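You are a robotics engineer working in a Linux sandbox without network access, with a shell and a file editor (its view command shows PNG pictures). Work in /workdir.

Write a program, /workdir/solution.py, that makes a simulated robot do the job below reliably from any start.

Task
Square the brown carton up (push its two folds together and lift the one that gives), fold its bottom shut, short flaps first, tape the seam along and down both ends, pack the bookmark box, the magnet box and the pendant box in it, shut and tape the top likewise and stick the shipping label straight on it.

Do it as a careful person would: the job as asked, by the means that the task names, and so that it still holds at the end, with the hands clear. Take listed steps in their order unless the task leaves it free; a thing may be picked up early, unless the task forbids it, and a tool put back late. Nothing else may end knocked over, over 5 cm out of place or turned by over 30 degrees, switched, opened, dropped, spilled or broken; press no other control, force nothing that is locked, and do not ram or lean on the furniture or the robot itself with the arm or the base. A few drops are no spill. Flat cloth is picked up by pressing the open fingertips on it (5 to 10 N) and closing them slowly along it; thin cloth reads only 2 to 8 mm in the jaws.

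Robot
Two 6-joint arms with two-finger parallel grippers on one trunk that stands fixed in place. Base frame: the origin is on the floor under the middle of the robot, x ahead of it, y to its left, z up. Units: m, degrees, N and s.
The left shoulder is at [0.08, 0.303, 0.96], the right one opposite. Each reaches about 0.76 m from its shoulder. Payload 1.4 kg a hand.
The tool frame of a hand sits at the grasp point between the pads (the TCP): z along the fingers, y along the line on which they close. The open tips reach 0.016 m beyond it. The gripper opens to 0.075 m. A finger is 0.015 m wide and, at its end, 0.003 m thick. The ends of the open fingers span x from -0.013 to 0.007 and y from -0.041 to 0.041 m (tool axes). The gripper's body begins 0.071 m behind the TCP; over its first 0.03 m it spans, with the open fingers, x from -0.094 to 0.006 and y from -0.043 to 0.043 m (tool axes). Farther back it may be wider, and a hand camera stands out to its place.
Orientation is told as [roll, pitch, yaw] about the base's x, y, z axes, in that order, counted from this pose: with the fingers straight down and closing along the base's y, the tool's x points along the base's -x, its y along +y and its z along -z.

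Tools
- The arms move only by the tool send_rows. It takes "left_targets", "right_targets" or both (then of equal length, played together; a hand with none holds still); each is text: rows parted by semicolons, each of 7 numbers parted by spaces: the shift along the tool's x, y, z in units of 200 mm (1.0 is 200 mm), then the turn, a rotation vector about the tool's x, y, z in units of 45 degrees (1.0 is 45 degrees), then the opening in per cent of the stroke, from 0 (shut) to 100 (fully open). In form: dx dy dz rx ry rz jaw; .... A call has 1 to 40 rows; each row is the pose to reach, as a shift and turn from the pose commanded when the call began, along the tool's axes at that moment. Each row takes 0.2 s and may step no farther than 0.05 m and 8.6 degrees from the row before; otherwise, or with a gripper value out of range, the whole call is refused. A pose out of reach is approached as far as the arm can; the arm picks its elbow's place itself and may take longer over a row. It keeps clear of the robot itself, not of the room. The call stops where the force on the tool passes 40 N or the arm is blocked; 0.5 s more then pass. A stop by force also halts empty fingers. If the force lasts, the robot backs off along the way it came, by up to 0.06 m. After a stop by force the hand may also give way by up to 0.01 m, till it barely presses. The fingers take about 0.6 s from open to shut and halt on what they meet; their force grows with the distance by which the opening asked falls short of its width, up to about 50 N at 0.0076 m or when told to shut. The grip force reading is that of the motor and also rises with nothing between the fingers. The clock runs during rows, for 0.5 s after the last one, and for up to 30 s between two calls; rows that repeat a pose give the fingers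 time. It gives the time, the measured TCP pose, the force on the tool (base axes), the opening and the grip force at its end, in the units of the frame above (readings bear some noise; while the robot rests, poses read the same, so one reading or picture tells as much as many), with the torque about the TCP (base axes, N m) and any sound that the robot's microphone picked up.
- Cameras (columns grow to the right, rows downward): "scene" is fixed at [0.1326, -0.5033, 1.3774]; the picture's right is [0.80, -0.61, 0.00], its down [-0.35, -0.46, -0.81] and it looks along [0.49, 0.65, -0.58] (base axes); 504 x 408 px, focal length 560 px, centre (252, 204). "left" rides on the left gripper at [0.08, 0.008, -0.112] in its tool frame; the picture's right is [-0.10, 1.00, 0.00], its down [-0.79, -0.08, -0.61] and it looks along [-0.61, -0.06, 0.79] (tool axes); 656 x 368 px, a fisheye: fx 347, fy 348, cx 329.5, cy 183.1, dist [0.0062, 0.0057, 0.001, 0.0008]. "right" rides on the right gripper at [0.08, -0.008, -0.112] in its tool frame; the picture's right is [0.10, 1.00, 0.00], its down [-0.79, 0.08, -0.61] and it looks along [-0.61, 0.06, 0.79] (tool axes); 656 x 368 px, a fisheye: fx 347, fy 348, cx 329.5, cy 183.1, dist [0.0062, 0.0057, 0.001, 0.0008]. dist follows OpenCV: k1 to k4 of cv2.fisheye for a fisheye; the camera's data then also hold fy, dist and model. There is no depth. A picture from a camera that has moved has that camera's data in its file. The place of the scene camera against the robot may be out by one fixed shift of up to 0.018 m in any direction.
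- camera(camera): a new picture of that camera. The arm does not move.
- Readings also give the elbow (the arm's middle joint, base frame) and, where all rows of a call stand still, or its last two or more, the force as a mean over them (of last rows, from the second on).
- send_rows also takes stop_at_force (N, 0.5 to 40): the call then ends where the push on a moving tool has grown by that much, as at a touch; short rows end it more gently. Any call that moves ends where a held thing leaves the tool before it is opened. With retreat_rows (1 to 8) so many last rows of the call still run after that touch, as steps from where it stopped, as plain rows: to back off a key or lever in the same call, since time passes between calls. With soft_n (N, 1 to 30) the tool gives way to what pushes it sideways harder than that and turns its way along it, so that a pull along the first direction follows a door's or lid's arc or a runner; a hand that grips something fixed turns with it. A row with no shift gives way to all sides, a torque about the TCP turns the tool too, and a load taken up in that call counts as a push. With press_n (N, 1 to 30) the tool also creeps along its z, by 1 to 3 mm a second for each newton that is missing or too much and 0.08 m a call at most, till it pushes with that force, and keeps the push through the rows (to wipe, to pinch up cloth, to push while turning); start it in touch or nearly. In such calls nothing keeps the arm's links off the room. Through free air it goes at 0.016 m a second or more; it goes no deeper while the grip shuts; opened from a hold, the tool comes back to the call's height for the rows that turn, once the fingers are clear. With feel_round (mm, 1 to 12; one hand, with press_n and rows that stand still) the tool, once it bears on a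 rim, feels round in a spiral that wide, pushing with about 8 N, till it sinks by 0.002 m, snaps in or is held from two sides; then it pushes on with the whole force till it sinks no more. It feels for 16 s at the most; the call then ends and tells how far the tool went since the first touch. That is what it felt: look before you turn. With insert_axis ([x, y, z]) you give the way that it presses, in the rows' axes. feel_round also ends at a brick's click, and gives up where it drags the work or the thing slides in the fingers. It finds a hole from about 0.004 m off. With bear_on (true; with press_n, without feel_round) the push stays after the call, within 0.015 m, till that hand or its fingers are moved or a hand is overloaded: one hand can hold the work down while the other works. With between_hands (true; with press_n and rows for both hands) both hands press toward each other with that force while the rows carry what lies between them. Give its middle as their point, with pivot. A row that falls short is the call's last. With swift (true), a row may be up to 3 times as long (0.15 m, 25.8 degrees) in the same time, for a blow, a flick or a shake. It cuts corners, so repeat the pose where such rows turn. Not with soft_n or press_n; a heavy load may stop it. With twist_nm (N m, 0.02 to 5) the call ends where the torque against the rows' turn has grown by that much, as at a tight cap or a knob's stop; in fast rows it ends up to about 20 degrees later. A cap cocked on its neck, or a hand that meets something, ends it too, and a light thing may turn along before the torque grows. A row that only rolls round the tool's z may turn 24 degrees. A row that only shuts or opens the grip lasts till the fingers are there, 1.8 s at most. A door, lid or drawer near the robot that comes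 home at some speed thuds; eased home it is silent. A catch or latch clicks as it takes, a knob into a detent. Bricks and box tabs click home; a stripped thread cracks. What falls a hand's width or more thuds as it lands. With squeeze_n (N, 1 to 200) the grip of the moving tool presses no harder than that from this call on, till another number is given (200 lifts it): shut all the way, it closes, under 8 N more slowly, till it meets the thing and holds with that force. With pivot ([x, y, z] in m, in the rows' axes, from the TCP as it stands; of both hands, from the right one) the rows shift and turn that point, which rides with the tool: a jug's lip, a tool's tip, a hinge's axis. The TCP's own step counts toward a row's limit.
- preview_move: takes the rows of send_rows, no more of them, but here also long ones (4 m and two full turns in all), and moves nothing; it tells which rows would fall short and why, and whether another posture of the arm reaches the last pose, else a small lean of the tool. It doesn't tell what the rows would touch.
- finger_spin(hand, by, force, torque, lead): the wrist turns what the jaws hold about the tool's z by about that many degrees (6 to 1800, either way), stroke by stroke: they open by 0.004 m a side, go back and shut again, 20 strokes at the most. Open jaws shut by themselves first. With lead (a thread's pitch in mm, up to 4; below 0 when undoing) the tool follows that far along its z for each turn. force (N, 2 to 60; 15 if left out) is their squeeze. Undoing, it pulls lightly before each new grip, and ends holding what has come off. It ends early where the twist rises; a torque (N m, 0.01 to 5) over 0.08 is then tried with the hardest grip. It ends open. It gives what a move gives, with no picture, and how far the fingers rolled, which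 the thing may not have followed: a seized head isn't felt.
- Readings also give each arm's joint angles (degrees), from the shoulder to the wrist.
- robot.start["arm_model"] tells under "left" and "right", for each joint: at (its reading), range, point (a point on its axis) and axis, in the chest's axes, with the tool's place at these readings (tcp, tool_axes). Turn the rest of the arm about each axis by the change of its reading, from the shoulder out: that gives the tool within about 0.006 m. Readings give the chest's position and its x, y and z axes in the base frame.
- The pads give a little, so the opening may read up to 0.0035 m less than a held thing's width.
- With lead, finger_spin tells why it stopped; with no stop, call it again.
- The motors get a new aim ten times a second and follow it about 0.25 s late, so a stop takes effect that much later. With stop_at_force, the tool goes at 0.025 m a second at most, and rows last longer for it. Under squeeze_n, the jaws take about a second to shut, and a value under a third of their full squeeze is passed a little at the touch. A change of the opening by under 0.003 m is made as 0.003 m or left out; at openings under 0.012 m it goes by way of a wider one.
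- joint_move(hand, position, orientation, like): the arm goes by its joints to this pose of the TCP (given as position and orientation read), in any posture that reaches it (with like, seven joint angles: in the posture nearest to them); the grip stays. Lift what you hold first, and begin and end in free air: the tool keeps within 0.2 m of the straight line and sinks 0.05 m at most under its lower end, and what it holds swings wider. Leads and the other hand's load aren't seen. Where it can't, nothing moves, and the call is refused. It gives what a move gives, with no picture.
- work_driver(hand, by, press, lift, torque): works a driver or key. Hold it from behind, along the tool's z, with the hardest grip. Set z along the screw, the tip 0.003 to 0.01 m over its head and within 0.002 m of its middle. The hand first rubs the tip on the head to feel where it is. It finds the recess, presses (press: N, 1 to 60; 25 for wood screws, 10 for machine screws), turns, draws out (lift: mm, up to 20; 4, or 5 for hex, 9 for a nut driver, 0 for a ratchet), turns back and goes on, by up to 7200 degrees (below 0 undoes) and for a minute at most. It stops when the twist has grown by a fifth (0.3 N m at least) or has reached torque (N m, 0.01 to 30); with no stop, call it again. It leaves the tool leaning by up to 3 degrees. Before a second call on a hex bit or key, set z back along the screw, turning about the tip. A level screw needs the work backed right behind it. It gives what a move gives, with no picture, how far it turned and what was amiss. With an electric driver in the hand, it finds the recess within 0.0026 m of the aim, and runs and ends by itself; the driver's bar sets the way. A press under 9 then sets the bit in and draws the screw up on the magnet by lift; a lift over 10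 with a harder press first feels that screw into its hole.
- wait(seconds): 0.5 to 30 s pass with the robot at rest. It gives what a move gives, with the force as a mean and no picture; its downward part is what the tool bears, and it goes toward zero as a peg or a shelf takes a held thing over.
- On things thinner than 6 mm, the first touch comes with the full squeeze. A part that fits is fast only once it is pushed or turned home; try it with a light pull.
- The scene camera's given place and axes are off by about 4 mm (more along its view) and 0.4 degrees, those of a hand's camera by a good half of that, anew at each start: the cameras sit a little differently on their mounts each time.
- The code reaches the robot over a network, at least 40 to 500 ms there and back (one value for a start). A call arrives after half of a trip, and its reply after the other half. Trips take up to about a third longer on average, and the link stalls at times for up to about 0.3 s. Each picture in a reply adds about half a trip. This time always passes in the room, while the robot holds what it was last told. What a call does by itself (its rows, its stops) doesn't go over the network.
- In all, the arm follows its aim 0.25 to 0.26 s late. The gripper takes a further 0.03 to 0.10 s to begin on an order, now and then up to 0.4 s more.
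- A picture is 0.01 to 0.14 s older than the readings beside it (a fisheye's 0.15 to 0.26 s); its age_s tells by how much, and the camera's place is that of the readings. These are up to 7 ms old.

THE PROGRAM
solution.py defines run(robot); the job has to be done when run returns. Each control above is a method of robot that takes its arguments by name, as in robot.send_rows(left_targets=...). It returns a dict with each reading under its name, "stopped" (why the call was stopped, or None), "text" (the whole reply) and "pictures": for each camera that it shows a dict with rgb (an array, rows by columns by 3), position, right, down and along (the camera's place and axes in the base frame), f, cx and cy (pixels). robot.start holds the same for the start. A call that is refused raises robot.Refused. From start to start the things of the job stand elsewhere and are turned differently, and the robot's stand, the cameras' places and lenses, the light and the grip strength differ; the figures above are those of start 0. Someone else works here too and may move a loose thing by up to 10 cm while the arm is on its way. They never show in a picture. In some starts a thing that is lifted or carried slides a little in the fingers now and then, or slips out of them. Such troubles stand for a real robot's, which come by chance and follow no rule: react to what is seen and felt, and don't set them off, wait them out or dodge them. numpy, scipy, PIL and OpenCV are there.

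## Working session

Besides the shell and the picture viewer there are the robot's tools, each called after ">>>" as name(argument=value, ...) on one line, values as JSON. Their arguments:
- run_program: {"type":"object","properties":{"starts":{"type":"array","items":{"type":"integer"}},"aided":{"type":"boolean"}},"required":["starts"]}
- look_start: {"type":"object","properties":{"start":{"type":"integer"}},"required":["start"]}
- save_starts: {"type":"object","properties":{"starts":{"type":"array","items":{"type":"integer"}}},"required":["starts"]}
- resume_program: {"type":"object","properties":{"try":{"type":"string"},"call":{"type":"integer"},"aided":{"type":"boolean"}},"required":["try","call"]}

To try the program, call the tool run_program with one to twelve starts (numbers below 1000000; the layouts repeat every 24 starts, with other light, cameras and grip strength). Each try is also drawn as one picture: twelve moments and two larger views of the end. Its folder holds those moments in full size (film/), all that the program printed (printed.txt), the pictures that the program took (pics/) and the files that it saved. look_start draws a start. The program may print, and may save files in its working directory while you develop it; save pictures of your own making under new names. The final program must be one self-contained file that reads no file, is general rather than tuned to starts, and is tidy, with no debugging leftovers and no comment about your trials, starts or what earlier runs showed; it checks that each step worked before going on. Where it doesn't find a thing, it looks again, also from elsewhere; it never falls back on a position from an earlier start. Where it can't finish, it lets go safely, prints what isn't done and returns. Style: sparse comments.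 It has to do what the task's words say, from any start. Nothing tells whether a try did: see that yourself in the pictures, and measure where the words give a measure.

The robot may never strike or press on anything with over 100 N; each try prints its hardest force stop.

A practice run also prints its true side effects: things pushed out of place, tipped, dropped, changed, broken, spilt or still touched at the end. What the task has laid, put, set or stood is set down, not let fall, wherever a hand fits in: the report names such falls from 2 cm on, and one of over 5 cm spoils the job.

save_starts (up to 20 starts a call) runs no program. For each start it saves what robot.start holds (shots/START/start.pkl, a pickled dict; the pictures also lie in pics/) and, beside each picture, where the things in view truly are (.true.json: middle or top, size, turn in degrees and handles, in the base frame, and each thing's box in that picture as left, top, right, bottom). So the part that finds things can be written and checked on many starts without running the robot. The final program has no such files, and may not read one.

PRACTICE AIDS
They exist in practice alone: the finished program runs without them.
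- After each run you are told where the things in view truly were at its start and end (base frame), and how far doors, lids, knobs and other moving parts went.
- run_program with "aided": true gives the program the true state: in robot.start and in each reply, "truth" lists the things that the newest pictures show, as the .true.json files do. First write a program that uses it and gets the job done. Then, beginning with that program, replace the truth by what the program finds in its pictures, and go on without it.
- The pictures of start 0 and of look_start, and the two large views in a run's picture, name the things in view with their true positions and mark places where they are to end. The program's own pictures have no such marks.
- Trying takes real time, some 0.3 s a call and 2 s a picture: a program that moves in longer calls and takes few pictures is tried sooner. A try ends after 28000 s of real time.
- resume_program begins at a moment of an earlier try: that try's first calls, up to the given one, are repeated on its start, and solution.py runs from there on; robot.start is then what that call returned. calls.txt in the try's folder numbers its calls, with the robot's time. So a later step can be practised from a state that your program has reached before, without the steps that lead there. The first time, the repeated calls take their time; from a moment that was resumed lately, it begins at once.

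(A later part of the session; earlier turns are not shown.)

>>> run_program(starts=[58,29,32,39,43,44,45,27,35,36,30], aided=true)

```text
start 58: the program ran to its end; ended at 404 s after 228 calls; force stops 2, the hardest at 43 N; side effects: none; picture: runs/072_start58/film.png
truly, at the start (base frame, m): brown carton middle [0.495, -0.102, 0.742], turned -81.0 degrees; bookmark box middle [0.375, 0.253, 0.751], turned 161.0 degrees; brown carton inside top [0.451, -0.109, 0.818], turned -81.0 degrees; magnet box middle [0.38, 0.098, 0.755], turned -7.0 degrees; pendant box middle [0.673, -0.086, 0.757], turned -177.0 degrees; shipping label middle [0.54, 0.227, 0.815], turned -113.0 degrees; label feeder middle [0.564, 0.217, 0.777], turned -113.0 degrees; brown carton left bottom flap middle [0.405, -0.081, 0.748], turned to 0.0 degrees (shut 90.0, open 0.0); brown carton left wall middle [0.489, -0.067, 0.748], turned to 2.0 degrees (shut 90.0, open 0.0); brown carton front bottom flap middle [0.407, -0.116, 0.742], turned to 0.0 degrees (shut 90.0, open 0.0); brown carton left top flap middle [0.573, -0.053, 0.748], turned to 0.0 degrees (shut 90.0, open 0.0); brown carton right bottom flap middle [0.442, -0.298, 0.744], turned to -0.0 degrees (shut 90.0, open 0.0); red tape gun middle [0.507, -0.419, 0.769], turned -7.0 degrees; brown carton back bottom flap middle [0.432, -0.264, 0.751], turned to 0.0 degrees (shut 90.0, open 0.0); brown carton front top flap middle [0.583, -0.087, 0.742], turned to 0.0 degrees (shut 90.0, open 0.0); brown carton back wall middle [0.52, -0.25, 0.751], turned to 178.0 degrees (shut 90.0, open 0.0)
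truly, at the end (base frame, m): brown carton middle [0.33, -0.264, 0.773], turned -36.0 degrees; bookmark box middle [0.375, 0.253, 0.751], turned 161.0 degrees; brown carton inside top [0.317, -0.283, 0.858], turned -36.0 degrees; magnet box middle [0.38, 0.098, 0.755], turned -7.0 degrees; shipping label middle [0.54, 0.227, 0.815], turned -113.0 degrees; brown carton back top flap middle [0.484, -0.235, 0.855], turned to -0.5 degrees (shut 90.0, open 0.0); brown carton back wall middle [0.434, -0.304, 0.877], turned to 135.7 degrees (shut 90.0, open 0.0); brown carton back bottom flap middle [0.384, -0.374, 0.901], turned to -0.8 degrees (shut 90.0, open 0.0); brown carton right top flap middle [0.52, -0.284, 0.801], turned to -0.8 degrees (shut 90.0, open 0.0); brown carton left top flap middle [0.34, -0.152, 0.804], turned to -0.2 degrees (shut 90.0, open 0.0); brown carton left wall middle [0.292, -0.219, 0.826], turned to 44.3 degrees (shut 90.0, open 0.0); brown carton right bottom flap middle [0.424, -0.416, 0.846], turned to 1.0 degrees (shut 90.0, open 0.0); brown carton left bottom flap middle [0.244, -0.286, 0.848], turned to 1.3 degrees (shut 90.0, open 0.0); brown carton front top flap middle [0.381, -0.195, 0.75], turned to 1.6 degrees (shut 90.0, open 0.0); brown carton front bottom flap middle [0.28, -0.334, 0.795], turned to -1.4 degrees (shut 90.0, open 0.0); label feeder middle [0.564, 0.217, 0.777], turned -113.0 degrees
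truly, parts that move: brown carton left bottom flap turns from 90 (shut) to 0 (open) degrees: 0 at the start, 0 to 2.3 on the way, 1.3 at the end; brown carton left wall turns from 90 (shut) to 0 (open) degrees: 2 at the start, 2 to 134.7 on the way, 44.3 at the end; brown carton front bottom flap turns from 90 (shut) to 0 (open) degrees: 0 at the start, -1.4 to 0 on the way, -1.4 at the end; brown carton left top flap turns from 90 (shut) to 0 (open) degrees: 0 at the start, -0.2 to 0 on the way, -0.2 at the end; brown carton right bottom flap turns from 90 (shut) to 0 (open) degrees: -0 at the start, -0 to 1.4 on the way, 1 at the end; brown carton back bottom flap turns from 90 (shut) to 0 (open) degrees: 0 at the start, -1.2 to 0 on the way, -0.8 at the end; brown carton front top flap turns from 90 (shut) to 0 (open) degrees: 0 at the start, -0.3 to 1.6 on the way, 1.6 at the end; brown carton back wall turns from 90 (shut) to 0 (open) degrees: 178 at the start, 45.3 to 178 on the way, 135.7 at the end

start 29: the program ran to its end; ended at 1281 s after 655 calls; force stops 0; side effects: none; picture: runs/072_start29/film.png
truly, at the start (base frame, m): bookmark box middle [0.465, 0.306, 0.751], turned -47.0 degrees; brown carton inside top [0.474, 0.053, 0.818], turned -123.0 degrees; magnet box middle [0.335, 0.264, 0.755], turned 115.0 degrees; pendant box middle [0.671, 0.118, 0.757], turned 124.0 degrees; shipping label middle [0.643, 0.242, 0.815], turned -87.0 degrees; brown carton back bottom flap middle [0.355, -0.048, 0.751], turned to 0.0 degrees (shut 90.0, open 0.0); brown carton right bottom flap middle [0.339, -0.08, 0.744], turned to -0.0 degrees (shut 90.0, open 0.0); brown carton back wall middle [0.429, -0.097, 0.751], turned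 to 178.0 degrees (shut 90.0, open 0.0); brown carton right wall middle [0.41, -0.127, 0.744], turned to 2.0 degrees (shut 90.0, open 0.0); brown carton front bottom flap middle [0.437, 0.077, 0.742], turned to 0.0 degrees (shut 90.0, open 0.0); brown carton left bottom flap middle [0.46, 0.104, 0.748], turned to 0.0 degrees (shut 90.0, open 0.0); brown carton right top flap middle [0.481, -0.173, 0.744], turned to -0.0 degrees (shut 90.0, open 0.0); brown carton back top flap middle [0.503, -0.146, 0.751], turned to 0.0 degrees (shut 90.0, open 0.0); brown carton left wall middle [0.531, 0.057, 0.748], turned to 2.0 degrees (shut 90.0, open 0.0); brown carton front top flap middle [0.586, -0.021, 0.742], turned to 0.0 degrees (shut 90.0, open 0.0); brown carton left top flap middle [0.602, 0.011, 0.748], turned to 0.0 degrees (shut 90.0, open 0.0)
truly, at the end (base frame, m): brown carton middle [0.511, -0.128, 0.792], turned -90.0 degrees; shipping label middle [0.407, -0.135, 0.845], turned -178.0 degrees; brown carton right top flap middle [0.434, -0.204, 0.839], turned to 90.0 degrees (shut 90.0, open 0.0); brown carton back top flap middle [0.396, -0.131, 0.843], turned to 90.3 degrees (shut 90.0, open 0.0); brown carton right wall middle [0.435, -0.242, 0.792], turned to 88.8 degrees (shut 90.0, open 0.0); brown carton front top flap middle [0.473, -0.128, 0.843], turned to 90.1 degrees (shut 90.0, open 0.0); brown carton back wall middle [0.358, -0.131, 0.792], turned to 91.2 degrees (shut 90.0, open 0.0); brown carton left top flap middle [0.435, -0.056, 0.839], turned to 90.0 degrees (shut 90.0, open 0.0); brown carton left wall middle [0.434, -0.018, 0.792], turned to 88.8 degrees (shut 90.0, open 0.0); red tape gun middle [0.57, -0.382, 0.769], turned 0.0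 degrees; label feeder middle [0.669, 0.243, 0.777], turned -87.0 degrees
truly, parts that move: brown carton back bottom flap turns from 90 (shut) to 0 (open) degrees: 0 at the start, -1.5 to 90.3 on the way, 90.2 at the end; brown carton right bottom flap turns from 90 (shut) to 0 (open) degrees: -0 at the start, -0 to 141.7 on the way, 89.8 at the end; brown carton back wall turns from 90 (shut) to 0 (open) degrees: 178 at the start, 45 to 178 on the way, 91.2 at the end; brown carton right wall turns from 90 (shut) to 0 (open) degrees: 2 at the start, 2 to 92.5 on the way, 88.8 at the end; brown carton front bottom flap turns from 90 (shut) to 0 (open) degrees: 0 at the start, -2.5 to 90.3 on the way, 90.2 at the end; brown carton left bottom flap turns from 90 (shut) to 0 (open) degrees: 0 at the start, 0 to 137.2 on the way, 89.7 at the end; brown carton right top flap turns from 90 (shut) to 0 (open) degrees: -0 at the start, -0 to 138 on the way, 90 at the end; brown carton back top flap turns from 90 (shut) to 0 (open) degrees: 0 at the start, 0 to 90.3 on the way, 90.3 at the end

start 32: the program ran to its end; ended at 346 s after 181 calls; force stops 0; side effects: none; picture: runs/072_start32/film.png
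truly, at the start (base frame, m): brown carton middle [0.376, -0.109, 0.742], turned -71.0 degrees; bookmark box middle [0.515, 0.172, 0.751], turned -111.0 degrees; brown carton inside top [0.333, -0.123, 0.818], turned -71.0 degrees; magnet box middle [0.349, 0.135, 0.755], turned 18.0 degrees; pendant box middle [0.585, -0.11, 0.757], turned -163.0 degrees; shipping label middle [0.641, 0.085, 0.815], turned -63.0 degrees; brown carton left bottom flap middle [0.284, -0.103, 0.748], turned to 0.0 degrees (shut 90.0, open 0.0); brown carton front bottom flap middle [0.292, -0.138, 0.742], turned to 0.0 degrees (shut 90.0, open 0.0); brown carton left wall middle [0.364, -0.075, 0.748], turned to 2.0 degrees (shut 90.0, open 0.0); brown carton left top flap middle [0.444, -0.048, 0.748], turned to 0.0 degrees (shut 90.0, open 0.0); brown carton back bottom flap middle [0.341, -0.279, 0.751], turned to 0.0 degrees (shut 90.0, open 0.0); brown carton back wall middle [0.425, -0.25, 0.751], turned to 178.0 degrees (shut 90.0, open 0.0); brown carton front top flap middle [0.46, -0.079, 0.742], turned to 0.0 degrees (shut 90.0, open 0.0); brown carton right bottom flap middle [0.356, -0.311, 0.744], turned to -0.0 degrees (shut 90.0, open 0.0); brown carton right wall middle [0.436, -0.284, 0.744], turned to 2.0 degrees (shut 90.0, open 0.0); brown carton back top flap middle [0.509, -0.221, 0.751], turned to 0.0 degrees (shut 90.0, open 0.0)
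truly, at the end (base frame, m): brown carton middle [0.394, -0.168, 0.742], turned -71.0 degrees; bookmark box middle [0.515, 0.172, 0.751], turned -111.0 degrees; pendant box middle [0.375, -0.471, 0.757], turned 88.0 degrees; shipping label middle [0.641, 0.085, 0.815], turned -63.0 degrees; brown carton left wall middle [0.356, -0.059, 0.819], turned to 92.6 degrees (shut 90.0, open 0.0); brown carton left bottom flap middle [0.276, -0.087, 0.819], turned to 0.0 degrees (shut 90.0, open 0.0); brown carton left top flap middle [0.437, -0.031, 0.819], turned to 0.0 degrees (shut 90.0, open 0.0); brown carton back wall middle [0.392, -0.161, 0.895], turned to 87.4 degrees (shut 90.0, open 0.0); brown carton back bottom flap middle [0.308, -0.19, 0.895], turned to 0.0 degrees (shut 90.0, open 0.0); brown carton back top flap middle [0.476, -0.132, 0.895], turned to 0.0 degrees (shut 90.0, open 0.0); brown carton front bottom flap middle [0.31, -0.197, 0.742], turned to 0.0 degrees (shut 90.0, open 0.0); brown carton right bottom flap middle [0.35, -0.298, 0.819], turned to -0.0 degrees (shut 90.0, open 0.0); brown carton front top flap middle [0.478, -0.139, 0.742], turned to 0.0 degrees (shut 90.0, open 0.0); brown carton right wall middle [0.43, -0.27, 0.819], turned to 92.6 degrees (shut 90.0, open 0.0); brown carton right top flap middle [0.51, -0.242, 0.819], turned to -0.0 degrees (shut 90.0, open 0.0); red tape gun middle [0.483, -0.515, 0.769], turned 45.0 degrees
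truly, parts that move: brown carton left bottom flap turns from 90 (shut) to 0 (open) degrees: 0 at the start, 0 to 0 on the way, 0 at the end; brown carton front bottom flap turns from 90 (shut) to 0 (open) degrees: 0 at the start, 0 to 0 on the way, 0 at the end; brown carton left wall turns from 90 (shut) to 0 (open) degrees: 2 at the start, 2 to 135 on the way, 92.6 at the end; brown carton left top flap turns from 90 (shut) to 0 (open) degrees: 0 at the start, 0 to 0 on the way, 0 at the end; brown carton back bottom flap turns from 90 (shut) to 0 (open) degrees: 0 at the start, 0 to 0 on the way, 0 at the end; brown carton back wall turns from 90 (shut) to 0 (open) degrees: 178 at the start, 45 to 178 on the way, 87.4 at the end; brown carton front top flap turns from 90 (shut) to 0 (open) degrees: 0 at the start, 0 to 0 on the way, 0 at the end; brown carton right bottom flap turns from 90 (shut) to 0 (open) degrees: -0 at the start, -0 to -0 on the way, -0 at the end

start 39: the program ran to its end; ended at 429 s after 205 calls; force stops 0; side effects: none; picture: runs/072_start39/film.png
truly, at the start (base frame, m): brown carton middle [0.369, -0.098, 0.742], turned -69.0 degrees; bookmark box middle [0.422, 0.183, 0.751], turned -93.0 degrees; brown carton inside top [0.327, -0.113, 0.818], turned -69.0 degrees; magnet box middle [0.28, 0.183, 0.755], turned 173.0 degrees; pendant box middle [0.547, 0.006, 0.757], turned 54.0 degrees; shipping label middle [0.525, 0.185, 0.815], turned -85.0 degrees; brown carton left bottom flap middle [0.277, -0.095, 0.748], turned to 0.0 degrees (shut 90.0, open 0.0); brown carton front bottom flap middle [0.286, -0.129, 0.742], turned to 0.0 degrees (shut 90.0, open 0.0); brown carton left wall middle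 [0.357, -0.065, 0.748], turned to 2.0 degrees (shut 90.0, open 0.0); brown carton left top flap middle [0.436, -0.035, 0.748], turned to 0.0 degrees (shut 90.0, open 0.0); label feeder middle [0.551, 0.188, 0.777], turned -85.0 degrees; brown carton front top flap middle [0.452, -0.066, 0.742], turned to 0.0 degrees (shut 90.0, open 0.0); brown carton back bottom flap middle [0.339, -0.269, 0.751], turned to 0.0 degrees (shut 90.0, open 0.0); brown carton back wall middle [0.422, -0.238, 0.751], turned to 178.0 degrees (shut 90.0, open 0.0); brown carton right bottom flap middle [0.355, -0.301, 0.744], turned to -0.0 degrees (shut 90.0, open 0.0); brown carton right wall middle [0.435, -0.271, 0.744], turned to 2.0 degrees (shut 90.0, open 0.0)
truly, at the end (base frame, m): brown carton middle [0.394, -0.162, 0.742], turned -73.0 degrees; bookmark box middle [0.276, -0.377, 0.751], turned 104.0 degrees; magnet box middle [0.28, 0.183, 0.755], turned 173.0 degrees; pendant box middle [0.495, -0.587, 0.757], turned 28.0 degrees; shipping label middle [0.525, 0.185, 0.815], turned -85.0 degrees; brown carton left wall middle [0.361, -0.051, 0.819], turned to 92.6 degrees (shut 90.0, open 0.0); brown carton left bottom flap middle [0.28, -0.075, 0.819], turned to 0.0 degrees (shut 90.0, open 0.0); brown carton left top flap middle [0.442, -0.027, 0.819], turned to 0.0 degrees (shut 90.0, open 0.0); brown carton back wall middle [0.392, -0.155, 0.895], turned to 87.4 degrees (shut 90.0, open 0.0); brown carton back bottom flap middle [0.307, -0.18, 0.895], turned to 0.0 degrees (shut 90.0, open 0.0); brown carton back top flap middle [0.477, -0.129, 0.895], turned to 0.0 degrees (shut 90.0, open 0.0); brown carton right bottom flap middle [0.344, -0.29, 0.819], turned to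 -0.0 degrees (shut 90.0, open 0.0); brown carton front bottom flap middle [0.309, -0.187, 0.742], turned to 0.0 degrees (shut 90.0, open 0.0); brown carton right wall middle [0.425, -0.265, 0.819], turned to 92.6 degrees (shut 90.0, open 0.0); brown carton front top flap middle [0.479, -0.136, 0.742], turned to 0.0 degrees (shut 90.0, open 0.0); brown carton right top flap middle [0.506, -0.241, 0.819], turned to -0.0 degrees (shut 90.0, open 0.0)
truly, parts that move: brown carton left bottom flap turns from 90 (shut) to 0 (open) degrees: 0 at the start, 0 to 0 on the way, 0 at the end; brown carton front bottom flap turns from 90 (shut) to 0 (open) degrees: 0 at the start, 0 to 0.1 on the way, 0 at the end; brown carton left wall turns from 90 (shut) to 0 (open) degrees: 2 at the start, 2 to 135 on the way, 92.6 at the end; brown carton left top flap turns from 90 (shut) to 0 (open) degrees: 0 at the start, 0 to 0 on the way, 0 at the end; brown carton front top flap turns from 90 (shut) to 0 (open) degrees: 0 at the start, 0 to 0 on the way, 0 at the end; brown carton back bottom flap turns from 90 (shut) to 0 (open) degrees: 0 at the start, 0 to 0 on the way, 0 at the end; brown carton back wall turns from 90 (shut) to 0 (open) degrees: 178 at the start, 45 to 178 on the way, 87.4 at the end; brown carton right bottom flap turns from 90 (shut) to 0 (open) degrees: -0 at the start, -0 to -0 on the way, -0 at the end

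start 43: the program ran to its end; ended at 879 s after 411 calls; force stops 0; side effects: none; picture: runs/072_start43/film.png
truly, at the start (base frame, m): brown carton middle [0.435, -0.005, 0.742], turned -90.0 degrees; bookmark box middle [0.498, 0.222, 0.751], turned 97.0 degrees; brown carton inside top [0.39, -0.005, 0.818], turned -90.0 degrees; magnet box middle [0.325, 0.236, 0.755], turned -41.0 degrees; pendant box middle [0.606, 0.106, 0.757], turned 83.0 degrees; shipping label middle [0.585, 0.21, 0.815], turned -90.0 degrees; brown carton back bottom flap middle [0.346, -0.155, 0.751], turned to 0.0 degrees (shut 90.0, open 0.0); brown carton front bottom flap middle [0.346, -0.005, 0.742], turned to 0.0 degrees (shut 90.0, open 0.0); brown carton left bottom flap middle [0.35, 0.03, 0.748], turned to 0.0 degrees (shut 90.0, open 0.0); brown carton right bottom flap middle [0.35, -0.19, 0.744], turned to -0.0 degrees (shut 90.0, open 0.0); brown carton back wall middle [0.435, -0.155, 0.751], turned to 178.0 degrees (shut 90.0, open 0.0); brown carton left wall middle [0.435, 0.03, 0.748], turned to 2.0 degrees (shut 90.0, open 0.0); brown carton right wall middle [0.435, -0.19, 0.744], turned to 2.0 degrees (shut 90.0, open 0.0); brown carton back top flap middle [0.524, -0.155, 0.751], turned to 0.0 degrees (shut 90.0, open 0.0); brown carton front top flap middle [0.524, -0.005, 0.742], turned to 0.0 degrees (shut 90.0, open 0.0); brown carton left top flap middle [0.52, 0.03, 0.748], turned to 0.0 degrees (shut 90.0, open 0.0)
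truly, at the end (base frame, m): brown carton middle [0.493, -0.138, 0.792], turned -92.0 degrees; bookmark box middle [0.461, -0.136, 0.758], turned -89.0 degrees; magnet box middle [0.398, -0.134, 0.762], turned -92.0 degrees; pendant box middle [0.606, 0.106, 0.757], turned 83.0 degrees; shipping label middle [0.585, 0.21, 0.815], turned -90.0 degrees; label feeder middle [0.611, 0.21, 0.777], turned -90.0 degrees; brown carton right top flap middle [0.413, -0.249, 0.877], turned to 1.4 degrees (shut 90.0, open 0.0); brown carton back top flap middle [0.34, -0.139, 0.881], turned to 1.1 degrees (shut 90.0, open 0.0); brown carton left top flap middle [0.42, -0.027, 0.877], turned to 1.5 degrees (shut 90.0, open 0.0); brown carton right wall middle [0.412, -0.25, 0.792], turned to 87.5 degrees (shut 90.0, open 0.0); brown carton left wall middle [0.42, -0.026, 0.792], turned to 87.5 degrees (shut 90.0, open 0.0); brown carton back wall middle [0.34, -0.139, 0.792], turned to 92.5 degrees (shut 90.0, open 0.0); brown carton front top flap middle [0.493, -0.138, 0.881], turned to 0.5 degrees (shut 90.0, open 0.0); brown carton right bottom flap middle [0.412, -0.212, 0.746], turned to 89.9 degrees (shut 90.0, open 0.0); brown carton left bottom flap middle [0.421, -0.065, 0.746], turned to 89.9 degrees (shut 90.0, open 0.0); brown carton back bottom flap middle [0.378, -0.14, 0.742], turned to 90.2 degrees (shut 90.0, open 0.0)
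truly, parts that move: brown carton back bottom flap turns from 90 (shut) to 0 (open) degrees: 0 at the start, 0 to 90.3 on the way, 90.2 at the end; brown carton front bottom flap turns from 90 (shut) to 0 (open) degrees: 0 at the start, 0 to 90.3 on the way, 90.3 at the end; brown carton left bottom flap turns from 90 (shut) to 0 (open) degrees: 0 at the start, 0 to 142.2 on the way, 89.9 at the end; brown carton right bottom flap turns from 90 (shut) to 0 (open) degrees: -0 at the start, -0 to 143.7 on the way, 89.9 at the end; brown carton back wall turns from 90 (shut) to 0 (open) degrees: 178 at the start, 45 to 178 on the way, 92.5 at the end; brown carton left wall turns from 90 (shut) to 0 (open) degrees: 2 at the start, 2 to 135 on the way, 87.5 at the end; brown carton right wall turns from 90 (shut) to 0 (open) degrees: 2 at the start, 2 to 135 on the way, 87.5 at the end; brown carton back top flap turns from 90 (shut) to 0 (open) degrees: 0 at the start, 0 to 2.1 on the way, 1.1 at the end

start 44: the program ran to its end; ended at 1184 s after 600 calls; force stops 0; side effects: none; picture: runs/072_start44/film.png
truly, at the start (base frame, m): bookmark box middle [0.432, 0.315, 0.751], turned 77.0 degrees; brown carton inside top [0.44, -0.005, 0.818], turned -90.0 degrees; magnet box middle [0.4, 0.18, 0.755], turned -6.0 degrees; pendant box middle [0.544, 0.267, 0.757], turned -76.0 degrees; shipping label middle [0.635, 0.21, 0.815], turned -90.0 degrees; brown carton front bottom flap middle [0.396, -0.005, 0.742], turned to 0.0 degrees (shut 90.0, open 0.0); brown carton left bottom flap middle [0.4, 0.03, 0.748], turned to 0.0 degrees (shut 90.0, open 0.0); brown carton back bottom flap middle [0.396, -0.155, 0.751], turned to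 0.0 degrees (shut 90.0, open 0.0); brown carton right bottom flap middle [0.4, -0.19, 0.744], turned to -0.0 degrees (shut 90.0, open 0.0); brown carton left wall middle [0.485, 0.03, 0.748], turned to 2.0 degrees (shut 90.0, open 0.0); brown carton back wall middle [0.485, -0.155, 0.751], turned to 178.0 degrees (shut 90.0, open 0.0); brown carton right wall middle [0.485, -0.19, 0.744], turned to 2.0 degrees (shut 90.0, open 0.0); brown carton left top flap middle [0.57, 0.03, 0.748], turned to 0.0 degrees (shut 90.0, open 0.0); brown carton front top flap middle [0.574, -0.005, 0.742], turned to 0.0 degrees (shut 90.0, open 0.0); brown carton back top flap middle [0.574, -0.155, 0.751], turned to 0.0 degrees (shut 90.0, open 0.0); brown carton right top flap middle [0.57, -0.19, 0.744], turned to -0.0 degrees (shut 90.0, open 0.0)
truly, at the end (base frame, m): brown carton middle [0.508, -0.126, 0.792], turned -93.0 degrees; shipping label middle [0.407, -0.132, 0.845], turned 179.0 degrees; brown carton right top flap middle [0.426, -0.199, 0.839], turned to 90.0 degrees (shut 90.0, open 0.0); brown carton back top flap middle [0.392, -0.126, 0.843], turned to 90.3 degrees (shut 90.0, open 0.0); brown carton right wall middle [0.425, -0.237, 0.792], turned to 87.5 degrees (shut 90.0, open 0.0); brown carton front top flap middle [0.47, -0.124, 0.843], turned to 90.2 degrees (shut 90.0, open 0.0); brown carton back wall middle [0.354, -0.124, 0.792], turned to 92.5 degrees (shut 90.0, open 0.0); brown carton left top flap middle [0.436, -0.052, 0.839], turned to 90.0 degrees (shut 90.0, open 0.0); red tape gun middle [0.531, -0.416, 0.769], turned 4.0 degrees; brown carton left wall middle [0.437, -0.014, 0.792], turned to 87.5 degrees (shut 90.0, open 0.0); label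 feeder middle [0.661, 0.21, 0.777], turned -90.0 degrees
truly, parts that move: brown carton front bottom flap turns from 90 (shut) to 0 (open) degrees: 0 at the start, -0.4 to 90.3 on the way, 90.2 at the end; brown carton left bottom flap turns from 90 (shut) to 0 (open) degrees: 0 at the start, 0 to 141.5 on the way, 89.7 at the end; brown carton back bottom flap turns from 90 (shut) to 0 (open) degrees: 0 at the start, -1.5 to 90.3 on the way, 90.1 at the end; brown carton right bottom flap turns from 90 (shut) to 0 (open) degrees: -0 at the start, -0 to 146.3 on the way, 89.8 at the end; brown carton left wall turns from 90 (shut) to 0 (open) degrees: 2 at the start, 2 to 135 on the way, 87.5 at the end; brown carton back wall turns from 90 (shut) to 0 (open) degrees: 178 at the start, 45 to 178 on the way, 92.5 at the end; brown carton right wall turns from 90 (shut) to 0 (open) degrees: 2 at the start, 2 to 135 on the way, 87.5 at the end; brown carton left top flap turns from 90 (shut) to 0 (open) degrees: 0 at the start, 0 to 144.6 on the way, 90 at the end

start 45: the program ran to its end; ended at 1075 s after 548 calls; force stops 1, the hardest at 48 N; side effects: none; picture: runs/072_start45/film.png
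truly, at the start (base frame, m): bookmark box middle [0.429, 0.165, 0.751], turned -74.0 degrees; brown carton inside top [0.369, -0.06, 0.818], turned -115.0 degrees; magnet box middle [0.31, 0.154, 0.755], turned -19.0 degrees; pendant box middle [0.591, -0.165, 0.757], turned 159.0 degrees; shipping label middle [0.534, 0.174, 0.815], turned -78.0 degrees; brown carton back bottom flap middle [0.265, -0.177, 0.751], turned to 0.0 degrees (shut 90.0, open 0.0); brown carton left bottom flap middle [0.348, -0.011, 0.748], turned to 0.0 degrees (shut 90.0, open 0.0); brown carton back wall middle [0.345, -0.215, 0.751], turned to 178.0 degrees (shut 90.0, open 0.0); brown carton right bottom flap middle [0.254, -0.21, 0.744], turned to -0.0 degrees (shut 90.0, open 0.0); brown carton right wall middle [0.33, -0.247, 0.744], turned to 2.0 degrees (shut 90.0, open 0.0); brown carton front bottom flap middle [0.329, -0.041, 0.742], turned to 0.0 degrees (shut 90.0, open 0.0); brown carton left wall middle [0.425, -0.048, 0.748], turned to 2.0 degrees (shut 90.0, open 0.0); brown carton back top flap middle [0.426, -0.253, 0.751], turned to 0.0 degrees (shut 90.0, open 0.0); brown carton right top flap middle [0.407, -0.283, 0.744], turned to -0.0 degrees (shut 90.0, open 0.0); label feeder middle [0.56, 0.18, 0.777], turned -78.0 degrees; brown carton front top flap middle [0.49, -0.118, 0.742], turned to 0.0 degrees (shut 90.0, open 0.0)
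truly, at the end (base frame, m): brown carton middle [0.504, -0.132, 0.792], turned -93.0 degrees; shipping label middle [0.397, -0.135, 0.845], turned 177.0 degrees; brown carton right top flap middle [0.422, -0.202, 0.839], turned to 90.0 degrees (shut 90.0, open 0.0); brown carton back top flap middle [0.389, -0.128, 0.843], turned to 90.3 degrees (shut 90.0, open 0.0); brown carton right wall middle [0.421, -0.241, 0.792], turned to 88.7 degrees (shut 90.0, open 0.0); brown carton front top flap middle [0.466, -0.129, 0.843], turned to 90.2 degrees (shut 90.0, open 0.0); brown carton back wall middle [0.35, -0.126, 0.792], turned to 91.3 degrees (shut 90.0, open 0.0); brown carton left top flap middle [0.432, -0.055, 0.839], turned to 90.0 degrees (shut 90.0, open 0.0); label feeder middle [0.56, 0.18, 0.777], turned -78.0 degrees; red tape gun middle [0.48, -0.558, 0.769], turned 2.0 degrees
truly, parts that move: brown carton back bottom flap turns from 90 (shut) to 0 (open) degrees: 0 at the start, 0 to 90.3 on the way, 90 at the end; brown carton left bottom flap turns from 90 (shut) to 0 (open) degrees: 0 at the start, 0 to 139.5 on the way, 89.7 at the end; brown carton back wall turns from 90 (shut) to 0 (open) degrees: 178 at the start, 45 to 178 on the way, 91.3 at the end; brown carton right bottom flap turns from 90 (shut) to 0 (open) degrees: -0 at the start, -0 to 143.6 on the way, 89.7 at the end; brown carton right wall turns from 90 (shut) to 0 (open) degrees: 2 at the start, 2 to 135 on the way, 88.7 at the end; brown carton front bottom flap turns from 90 (shut) to 0 (open) degrees: 0 at the start, 0 to 90.3 on the way, 90.3 at the end; brown carton left wall turns from 90 (shut) to 0 (open) degrees: 2 at the start, 2 to 135 on the way, 88.7 at the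 end; brown carton back top flap turns from 90 (shut) to 0 (open) degrees: 0 at the start, -0.1 to 90.3 on the way, 90.3 at the end

start 27: the program ran to its end; ended at 1387 s after 643 calls; force stops 0; side effects: none; picture: runs/072_start27/film.png
truly, at the start (base frame, m): brown carton middle [0.396, -0.034, 0.742], turned -89.0 degrees; bookmark box middle [0.454, 0.222, 0.751], turned 93.0 degrees; brown carton inside top [0.352, -0.035, 0.818], turned -89.0 degrees; magnet box middle [0.348, 0.168, 0.755], turned 49.0 degrees; pendant box middle [0.577, -0.185, 0.757], turned 68.0 degrees; shipping label middle [0.563, 0.077, 0.815], turned -55.0 degrees; brown carton back bottom flap middle [0.311, -0.186, 0.751], turned to 0.0 degrees (shut 90.0, open 0.0); brown carton right bottom flap middle [0.316, -0.221, 0.744], turned to -0.0 degrees (shut 90.0, open 0.0); brown carton back wall middle [0.4, -0.184, 0.751], turned to 178.0 degrees (shut 90.0, open 0.0); brown carton front bottom flap middle [0.308, -0.036, 0.742], turned to 0.0 degrees (shut 90.0, open 0.0); brown carton left bottom flap middle [0.311, -0.001, 0.748], turned to 0.0 degrees (shut 90.0, open 0.0); brown carton right wall middle [0.401, -0.219, 0.744], turned to 2.0 degrees (shut 90.0, open 0.0); brown carton left wall middle [0.396, 0.001, 0.748], turned to 2.0 degrees (shut 90.0, open 0.0); brown carton back top flap middle [0.489, -0.182, 0.751], turned to 0.0 degrees (shut 90.0, open 0.0); brown carton right top flap middle [0.486, -0.217, 0.744], turned to -0.0 degrees (shut 90.0, open 0.0); brown carton left top flap middle [0.48, 0.003, 0.748], turned to 0.0 degrees (shut 90.0, open 0.0)
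truly, at the end (base frame, m): brown carton middle [0.505, -0.115, 0.792], turned -81.0 degrees; shipping label middle [0.59, 0.085, 0.816], turned -56.0 degrees; brown carton left top flap middle [0.419, -0.057, 0.839], turned to 90.0 degrees (shut 90.0, open 0.0); brown carton left wall middle [0.412, -0.019, 0.792], turned to 87.6 degrees (shut 90.0, open 0.0); brown carton front top flap middle [0.467, -0.121, 0.843], turned to 90.2 degrees (shut 90.0, open 0.0); label feeder middle [0.59, 0.092, 0.777], turned -54.0 degrees; brown carton back top flap middle [0.391, -0.138, 0.843], turned to 90.3 degrees (shut 90.0, open 0.0); brown carton right top flap middle [0.439, -0.203, 0.839], turned to 90.0 degrees (shut 90.0, open 0.0); brown carton right wall middle [0.446, -0.24, 0.792], turned to 87.6 degrees (shut 90.0, open 0.0); brown carton back wall middle [0.354, -0.144, 0.792], turned to 92.4 degrees (shut 90.0, open 0.0); leaflet middle [0.79, -0.227, 0.873], turned -94.0 degrees
truly, parts that move: brown carton back bottom flap turns from 90 (shut) to 0 (open) degrees: 0 at the start, -1.5 to 90.3 on the way, 90 at the end; brown carton right bottom flap turns from 90 (shut) to 0 (open) degrees: -0 at the start, -0 to 147.5 on the way, 89.7 at the end; brown carton back wall turns from 90 (shut) to 0 (open) degrees: 178 at the start, 45 to 178 on the way, 92.4 at the end; brown carton front bottom flap turns from 90 (shut) to 0 (open) degrees: 0 at the start, -0.5 to 90.3 on the way, 90.2 at the end; brown carton left bottom flap turns from 90 (shut) to 0 (open) degrees: 0 at the start, 0 to 138.3 on the way, 89.7 at the end; brown carton right wall turns from 90 (shut) to 0 (open) degrees: 2 at the start, 2 to 135 on the way, 87.6 at the end; brown carton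 left wall turns from 90 (shut) to 0 (open) degrees: 2 at the start, 2 to 135 on the way, 87.6 at the end; brown carton back top flap turns from 90 (shut) to 0 (open) degrees: 0 at the start, -1.1 to 90.3 on the way, 90.3 at the end

start 35: the program ran to its end; ended at 1341 s after 596 calls; force stops 1, the hardest at 47 N; side effects: none; picture: runs/072_start35/film.png
truly, at the start (base frame, m): brown carton middle [0.435, -0.055, 0.742], turned -90.0 degrees; bookmark box middle [0.45, 0.175, 0.751], turned -93.0 degrees; brown carton inside top [0.39, -0.055, 0.818], turned -90.0 degrees; magnet box middle [0.344, 0.24, 0.755], turned 9.0 degrees; pendant box middle [0.613, -0.103, 0.757], turned 92.0 degrees; shipping label middle [0.585, 0.16, 0.815], turned -90.0 degrees; red tape gun middle [0.483, -0.466, 0.769], turned 2.0 degrees; brown carton left bottom flap middle [0.35, -0.02, 0.748], turned to 0.0 degrees (shut 90.0, open 0.0); brown carton left wall middle [0.435, -0.02, 0.748], turned to 2.0 degrees (shut 90.0, open 0.0); brown carton front bottom flap middle [0.346, -0.055, 0.742], turned to 0.0 degrees (shut 90.0, open 0.0); label feeder middle [0.611, 0.16, 0.777], turned -90.0 degrees; brown carton left top flap middle [0.52, -0.02, 0.748], turned to 0.0 degrees (shut 90.0, open 0.0); brown carton right bottom flap middle [0.35, -0.24, 0.744], turned to -0.0 degrees (shut 90.0, open 0.0); brown carton front top flap middle [0.524, -0.055, 0.742], turned to 0.0 degrees (shut 90.0, open 0.0); brown carton right wall middle [0.435, -0.24, 0.744], turned to 2.0 degrees (shut 90.0, open 0.0); brown carton back bottom flap middle [0.346, -0.205, 0.751], turned to 0.0 degrees (shut 90.0, open 0.0)
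truly, at the end (base frame, m): brown carton middle [0.513, -0.13, 0.792], turned -93.0 degrees; shipping label middle [0.405, -0.129, 0.845], turned 178.0 degrees; brown carton right top flap middle [0.432, -0.202, 0.839], turned to 90.0 degrees (shut 90.0, open 0.0); brown carton back top flap middle [0.397, -0.128, 0.843], turned to 90.3 degrees (shut 90.0, open 0.0); brown carton right wall middle [0.431, -0.24, 0.792], turned to 88.9 degrees (shut 90.0, open 0.0); brown carton front top flap middle [0.475, -0.129, 0.843], turned to 89.7 degrees (shut 90.0, open 0.0); brown carton back wall middle [0.359, -0.126, 0.792], turned to 91.1 degrees (shut 90.0, open 0.0); brown carton left top flap middle [0.44, -0.055, 0.839], turned to 90.0 degrees (shut 90.0, open 0.0); red tape gun middle [0.478, -0.465, 0.769], turned 4.0 degrees; brown carton left wall middle [0.441, -0.016, 0.792], turned to 88.9 degrees (shut 90.0, open 0.0); label feeder middle [0.611, 0.16, 0.777], turned -90.0 degrees
truly, parts that move: brown carton left bottom flap turns from 90 (shut) to 0 (open) degrees: 0 at the start, 0 to 139.3 on the way, 89.7 at the end; brown carton left wall turns from 90 (shut) to 0 (open) degrees: 2 at the start, 2 to 135 on the way, 88.9 at the end; brown carton front bottom flap turns from 90 (shut) to 0 (open) degrees: 0 at the start, 0 to 90.3 on the way, 90.2 at the end; brown carton left top flap turns from 90 (shut) to 0 (open) degrees: 0 at the start, 0 to 140.4 on the way, 90 at the end; brown carton right bottom flap turns from 90 (shut) to 0 (open) degrees: -0 at the start, -0 to 143.9 on the way, 89.8 at the end; brown carton front top flap turns from 90 (shut) to 0 (open) degrees: 0 at the start, 0 to 89.7 on the way, 89.7 at the end; brown carton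 right wall turns from 90 (shut) to 0 (open) degrees: 2 at the start, 2 to 135 on the way, 88.9 at the end; brown carton back bottom flap turns from 90 (shut) to 0 (open) degrees: 0 at the start, -0.2 to 90.3 on the way, 90.2 at the end

start 36: the program ran to its end; ended at 1491 s after 672 calls; force stops 0; side effects: none; picture: runs/072_start36/film.png
truly, at the start (base frame, m): brown carton middle [0.435, -0.005, 0.742], turned -90.0 degrees; bookmark box middle [0.373, 0.164, 0.751], turned -6.0 degrees; brown carton inside top [0.39, -0.005, 0.818], turned -90.0 degrees; magnet box middle [0.326, 0.285, 0.755], turned 40.0 degrees; pendant box middle [0.451, 0.324, 0.757], turned -140.0 degrees; shipping label middle [0.585, 0.21, 0.815], turned -90.0 degrees; brown carton front bottom flap middle [0.346, -0.005, 0.742], turned to 0.0 degrees (shut 90.0, open 0.0); brown carton left bottom flap middle [0.35, 0.03, 0.748], turned to 0.0 degrees (shut 90.0, open 0.0); brown carton back bottom flap middle [0.346, -0.155, 0.751], turned to 0.0 degrees (shut 90.0, open 0.0); brown carton right bottom flap middle [0.35, -0.19, 0.744], turned to -0.0 degrees (shut 90.0, open 0.0); brown carton left wall middle [0.435, 0.03, 0.748], turned to 2.0 degrees (shut 90.0, open 0.0); brown carton back wall middle [0.435, -0.155, 0.751], turned to 178.0 degrees (shut 90.0, open 0.0); brown carton right wall middle [0.435, -0.19, 0.744], turned to 2.0 degrees (shut 90.0, open 0.0); brown carton left top flap middle [0.52, 0.03, 0.748], turned to 0.0 degrees (shut 90.0, open 0.0); brown carton front top flap middle [0.524, -0.005, 0.742], turned to 0.0 degrees (shut 90.0, open 0.0); label feeder middle [0.611, 0.21, 0.777], turned -90.0 degrees
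truly, at the end (base frame, m): brown carton middle [0.516, -0.122, 0.792], turned -90.0 degrees; shipping label middle [0.412, -0.126, 0.845], turned -178.0 degrees; brown carton right top flap middle [0.438, -0.199, 0.839], turned to 90.0 degrees (shut 90.0, open 0.0); brown carton back top flap middle [0.401, -0.129, 0.843], turned to 90.3 degrees (shut 90.0, open 0.0); brown carton right wall middle [0.44, -0.237, 0.792], turned to 87.6 degrees (shut 90.0, open 0.0); brown carton front top flap middle [0.478, -0.122, 0.843], turned to 90.2 degrees (shut 90.0, open 0.0); brown carton back wall middle [0.363, -0.129, 0.792], turned to 92.4 degrees (shut 90.0, open 0.0); brown carton left top flap middle [0.44, -0.052, 0.839], turned to 90.0 degrees (shut 90.0, open 0.0); red tape gun middle [0.482, -0.418, 0.769], turned 3.0 degrees; brown carton left wall middle [0.438, -0.014, 0.792], turned to 87.6 degrees (shut 90.0, open 0.0); label feeder middle [0.611, 0.21, 0.777], turned -90.0 degrees
truly, parts that move: brown carton front bottom flap turns from 90 (shut) to 0 (open) degrees: 0 at the start, 0 to 90.3 on the way, 90 at the end; brown carton left bottom flap turns from 90 (shut) to 0 (open) degrees: 0 at the start, 0 to 143.2 on the way, 89.7 at the end; brown carton back bottom flap turns from 90 (shut) to 0 (open) degrees: 0 at the start, 0 to 90.3 on the way, 90.1 at the end; brown carton right bottom flap turns from 90 (shut) to 0 (open) degrees: -0 at the start, -0 to 145 on the way, 89.7 at the end; brown carton left wall turns from 90 (shut) to 0 (open) degrees: 2 at the start, 2 to 135 on the way, 87.6 at the end; brown carton back wall turns from 90 (shut) to 0 (open) degrees: 178 at the start, 45 to 178 on the way, 92.4 at the end; brown carton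 right wall turns from 90 (shut) to 0 (open) degrees: 2 at the start, 2 to 135 on the way, 87.6 at the end; brown carton left top flap turns from 90 (shut) to 0 (open) degrees: 0 at the start, 0 to 142.7 on the way, 90 at the end

start 30: the program ran to its end; ended at 1158 s after 558 calls; force stops 0; side effects: none; picture: runs/072_start30/film.png
truly, at the start (base frame, m): brown carton middle [0.463, -0.002, 0.742], turned -78.0 degrees; bookmark box middle [0.568, 0.233, 0.751], turned -91.0 degrees; brown carton inside top [0.419, -0.012, 0.818], turned -78.0 degrees; magnet box middle [0.447, 0.265, 0.755], turned 39.0 degrees; pendant box middle [0.676, -0.068, 0.757], turned 87.0 degrees; shipping label middle [0.728, 0.212, 0.815], turned -67.0 degrees; brown carton left bottom flap middle [0.372, 0.014, 0.748], turned to 0.0 degrees (shut 90.0, open 0.0); brown carton left wall middle [0.455, 0.032, 0.748], turned to 2.0 degrees (shut 90.0, open 0.0); brown carton front bottom flap middle [0.376, -0.021, 0.742], turned to 0.0 degrees (shut 90.0, open 0.0); brown carton left top flap middle [0.538, 0.05, 0.748], turned to 0.0 degrees (shut 90.0, open 0.0); brown carton front top flap middle [0.549, 0.017, 0.742], turned to 0.0 degrees (shut 90.0, open 0.0); brown carton right bottom flap middle [0.419, -0.201, 0.744], turned to -0.0 degrees (shut 90.0, open 0.0); brown carton back bottom flap middle [0.408, -0.168, 0.751], turned to 0.0 degrees (shut 90.0, open 0.0); red tape gun middle [0.58, -0.464, 0.769], turned 4.0 degrees; brown carton back wall middle [0.494, -0.149, 0.751], turned to 178.0 degrees (shut 90.0, open 0.0); brown carton back top flap middle [0.581, -0.13, 0.751], turned to 0.0 degrees (shut 90.0, open 0.0)
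truly, at the end (base frame, m): shipping label middle [0.434, -0.145, 0.845], turned -178.0 degrees; brown carton right top flap middle [0.46, -0.211, 0.839], turned to 90.0 degrees (shut 90.0, open 0.0); brown carton back top flap middle [0.422, -0.141, 0.843], turned to 90.3 degrees (shut 90.0, open 0.0); brown carton right wall middle [0.462, -0.249, 0.792], turned to 87.5 degrees (shut 90.0, open 0.0); brown carton front top flap middle [0.499, -0.133, 0.843], turned to 90.2 degrees (shut 90.0, open 0.0); brown carton back wall middle [0.383, -0.141, 0.792], turned to 92.5 degrees (shut 90.0, open 0.0); brown carton left top flap middle [0.46, -0.063, 0.839], turned to 90.0 degrees (shut 90.0, open 0.0); brown carton left wall middle [0.458, -0.025, 0.792], turned to 87.5 degrees (shut 90.0, open 0.0); red tape gun middle [0.586, -0.467, 0.769], turned 4.0 degrees
truly, parts that move: brown carton left bottom flap turns from 90 (shut) to 0 (open) degrees: 0 at the start, 0 to 141 on the way, 89.7 at the end; brown carton left wall turns from 90 (shut) to 0 (open) degrees: 2 at the start, 2 to 135 on the way, 87.5 at the end; brown carton front bottom flap turns from 90 (shut) to 0 (open) degrees: 0 at the start, -0.3 to 90.3 on the way, 90 at the end; brown carton left top flap turns from 90 (shut) to 0 (open) degrees: 0 at the start, 0 to 143.6 on the way, 90 at the end; brown carton front top flap turns from 90 (shut) to 0 (open) degrees: 0 at the start, 0 to 90.3 on the way, 90.2 at the end; brown carton right bottom flap turns from 90 (shut) to 0 (open) degrees: -0 at the start, -0 to 145.5 on the way, 89.7 at the end; brown carton back bottom flap turns from 90 (shut) to 0 (open) degrees: 0 at the start, -1.5 to 90.3 on the way, 90 at the end; brown carton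 back wall turns from 90 (shut) to 0 (open) degrees: 178 at the start, 45 to 178 on the way, 92.5 at the end
```

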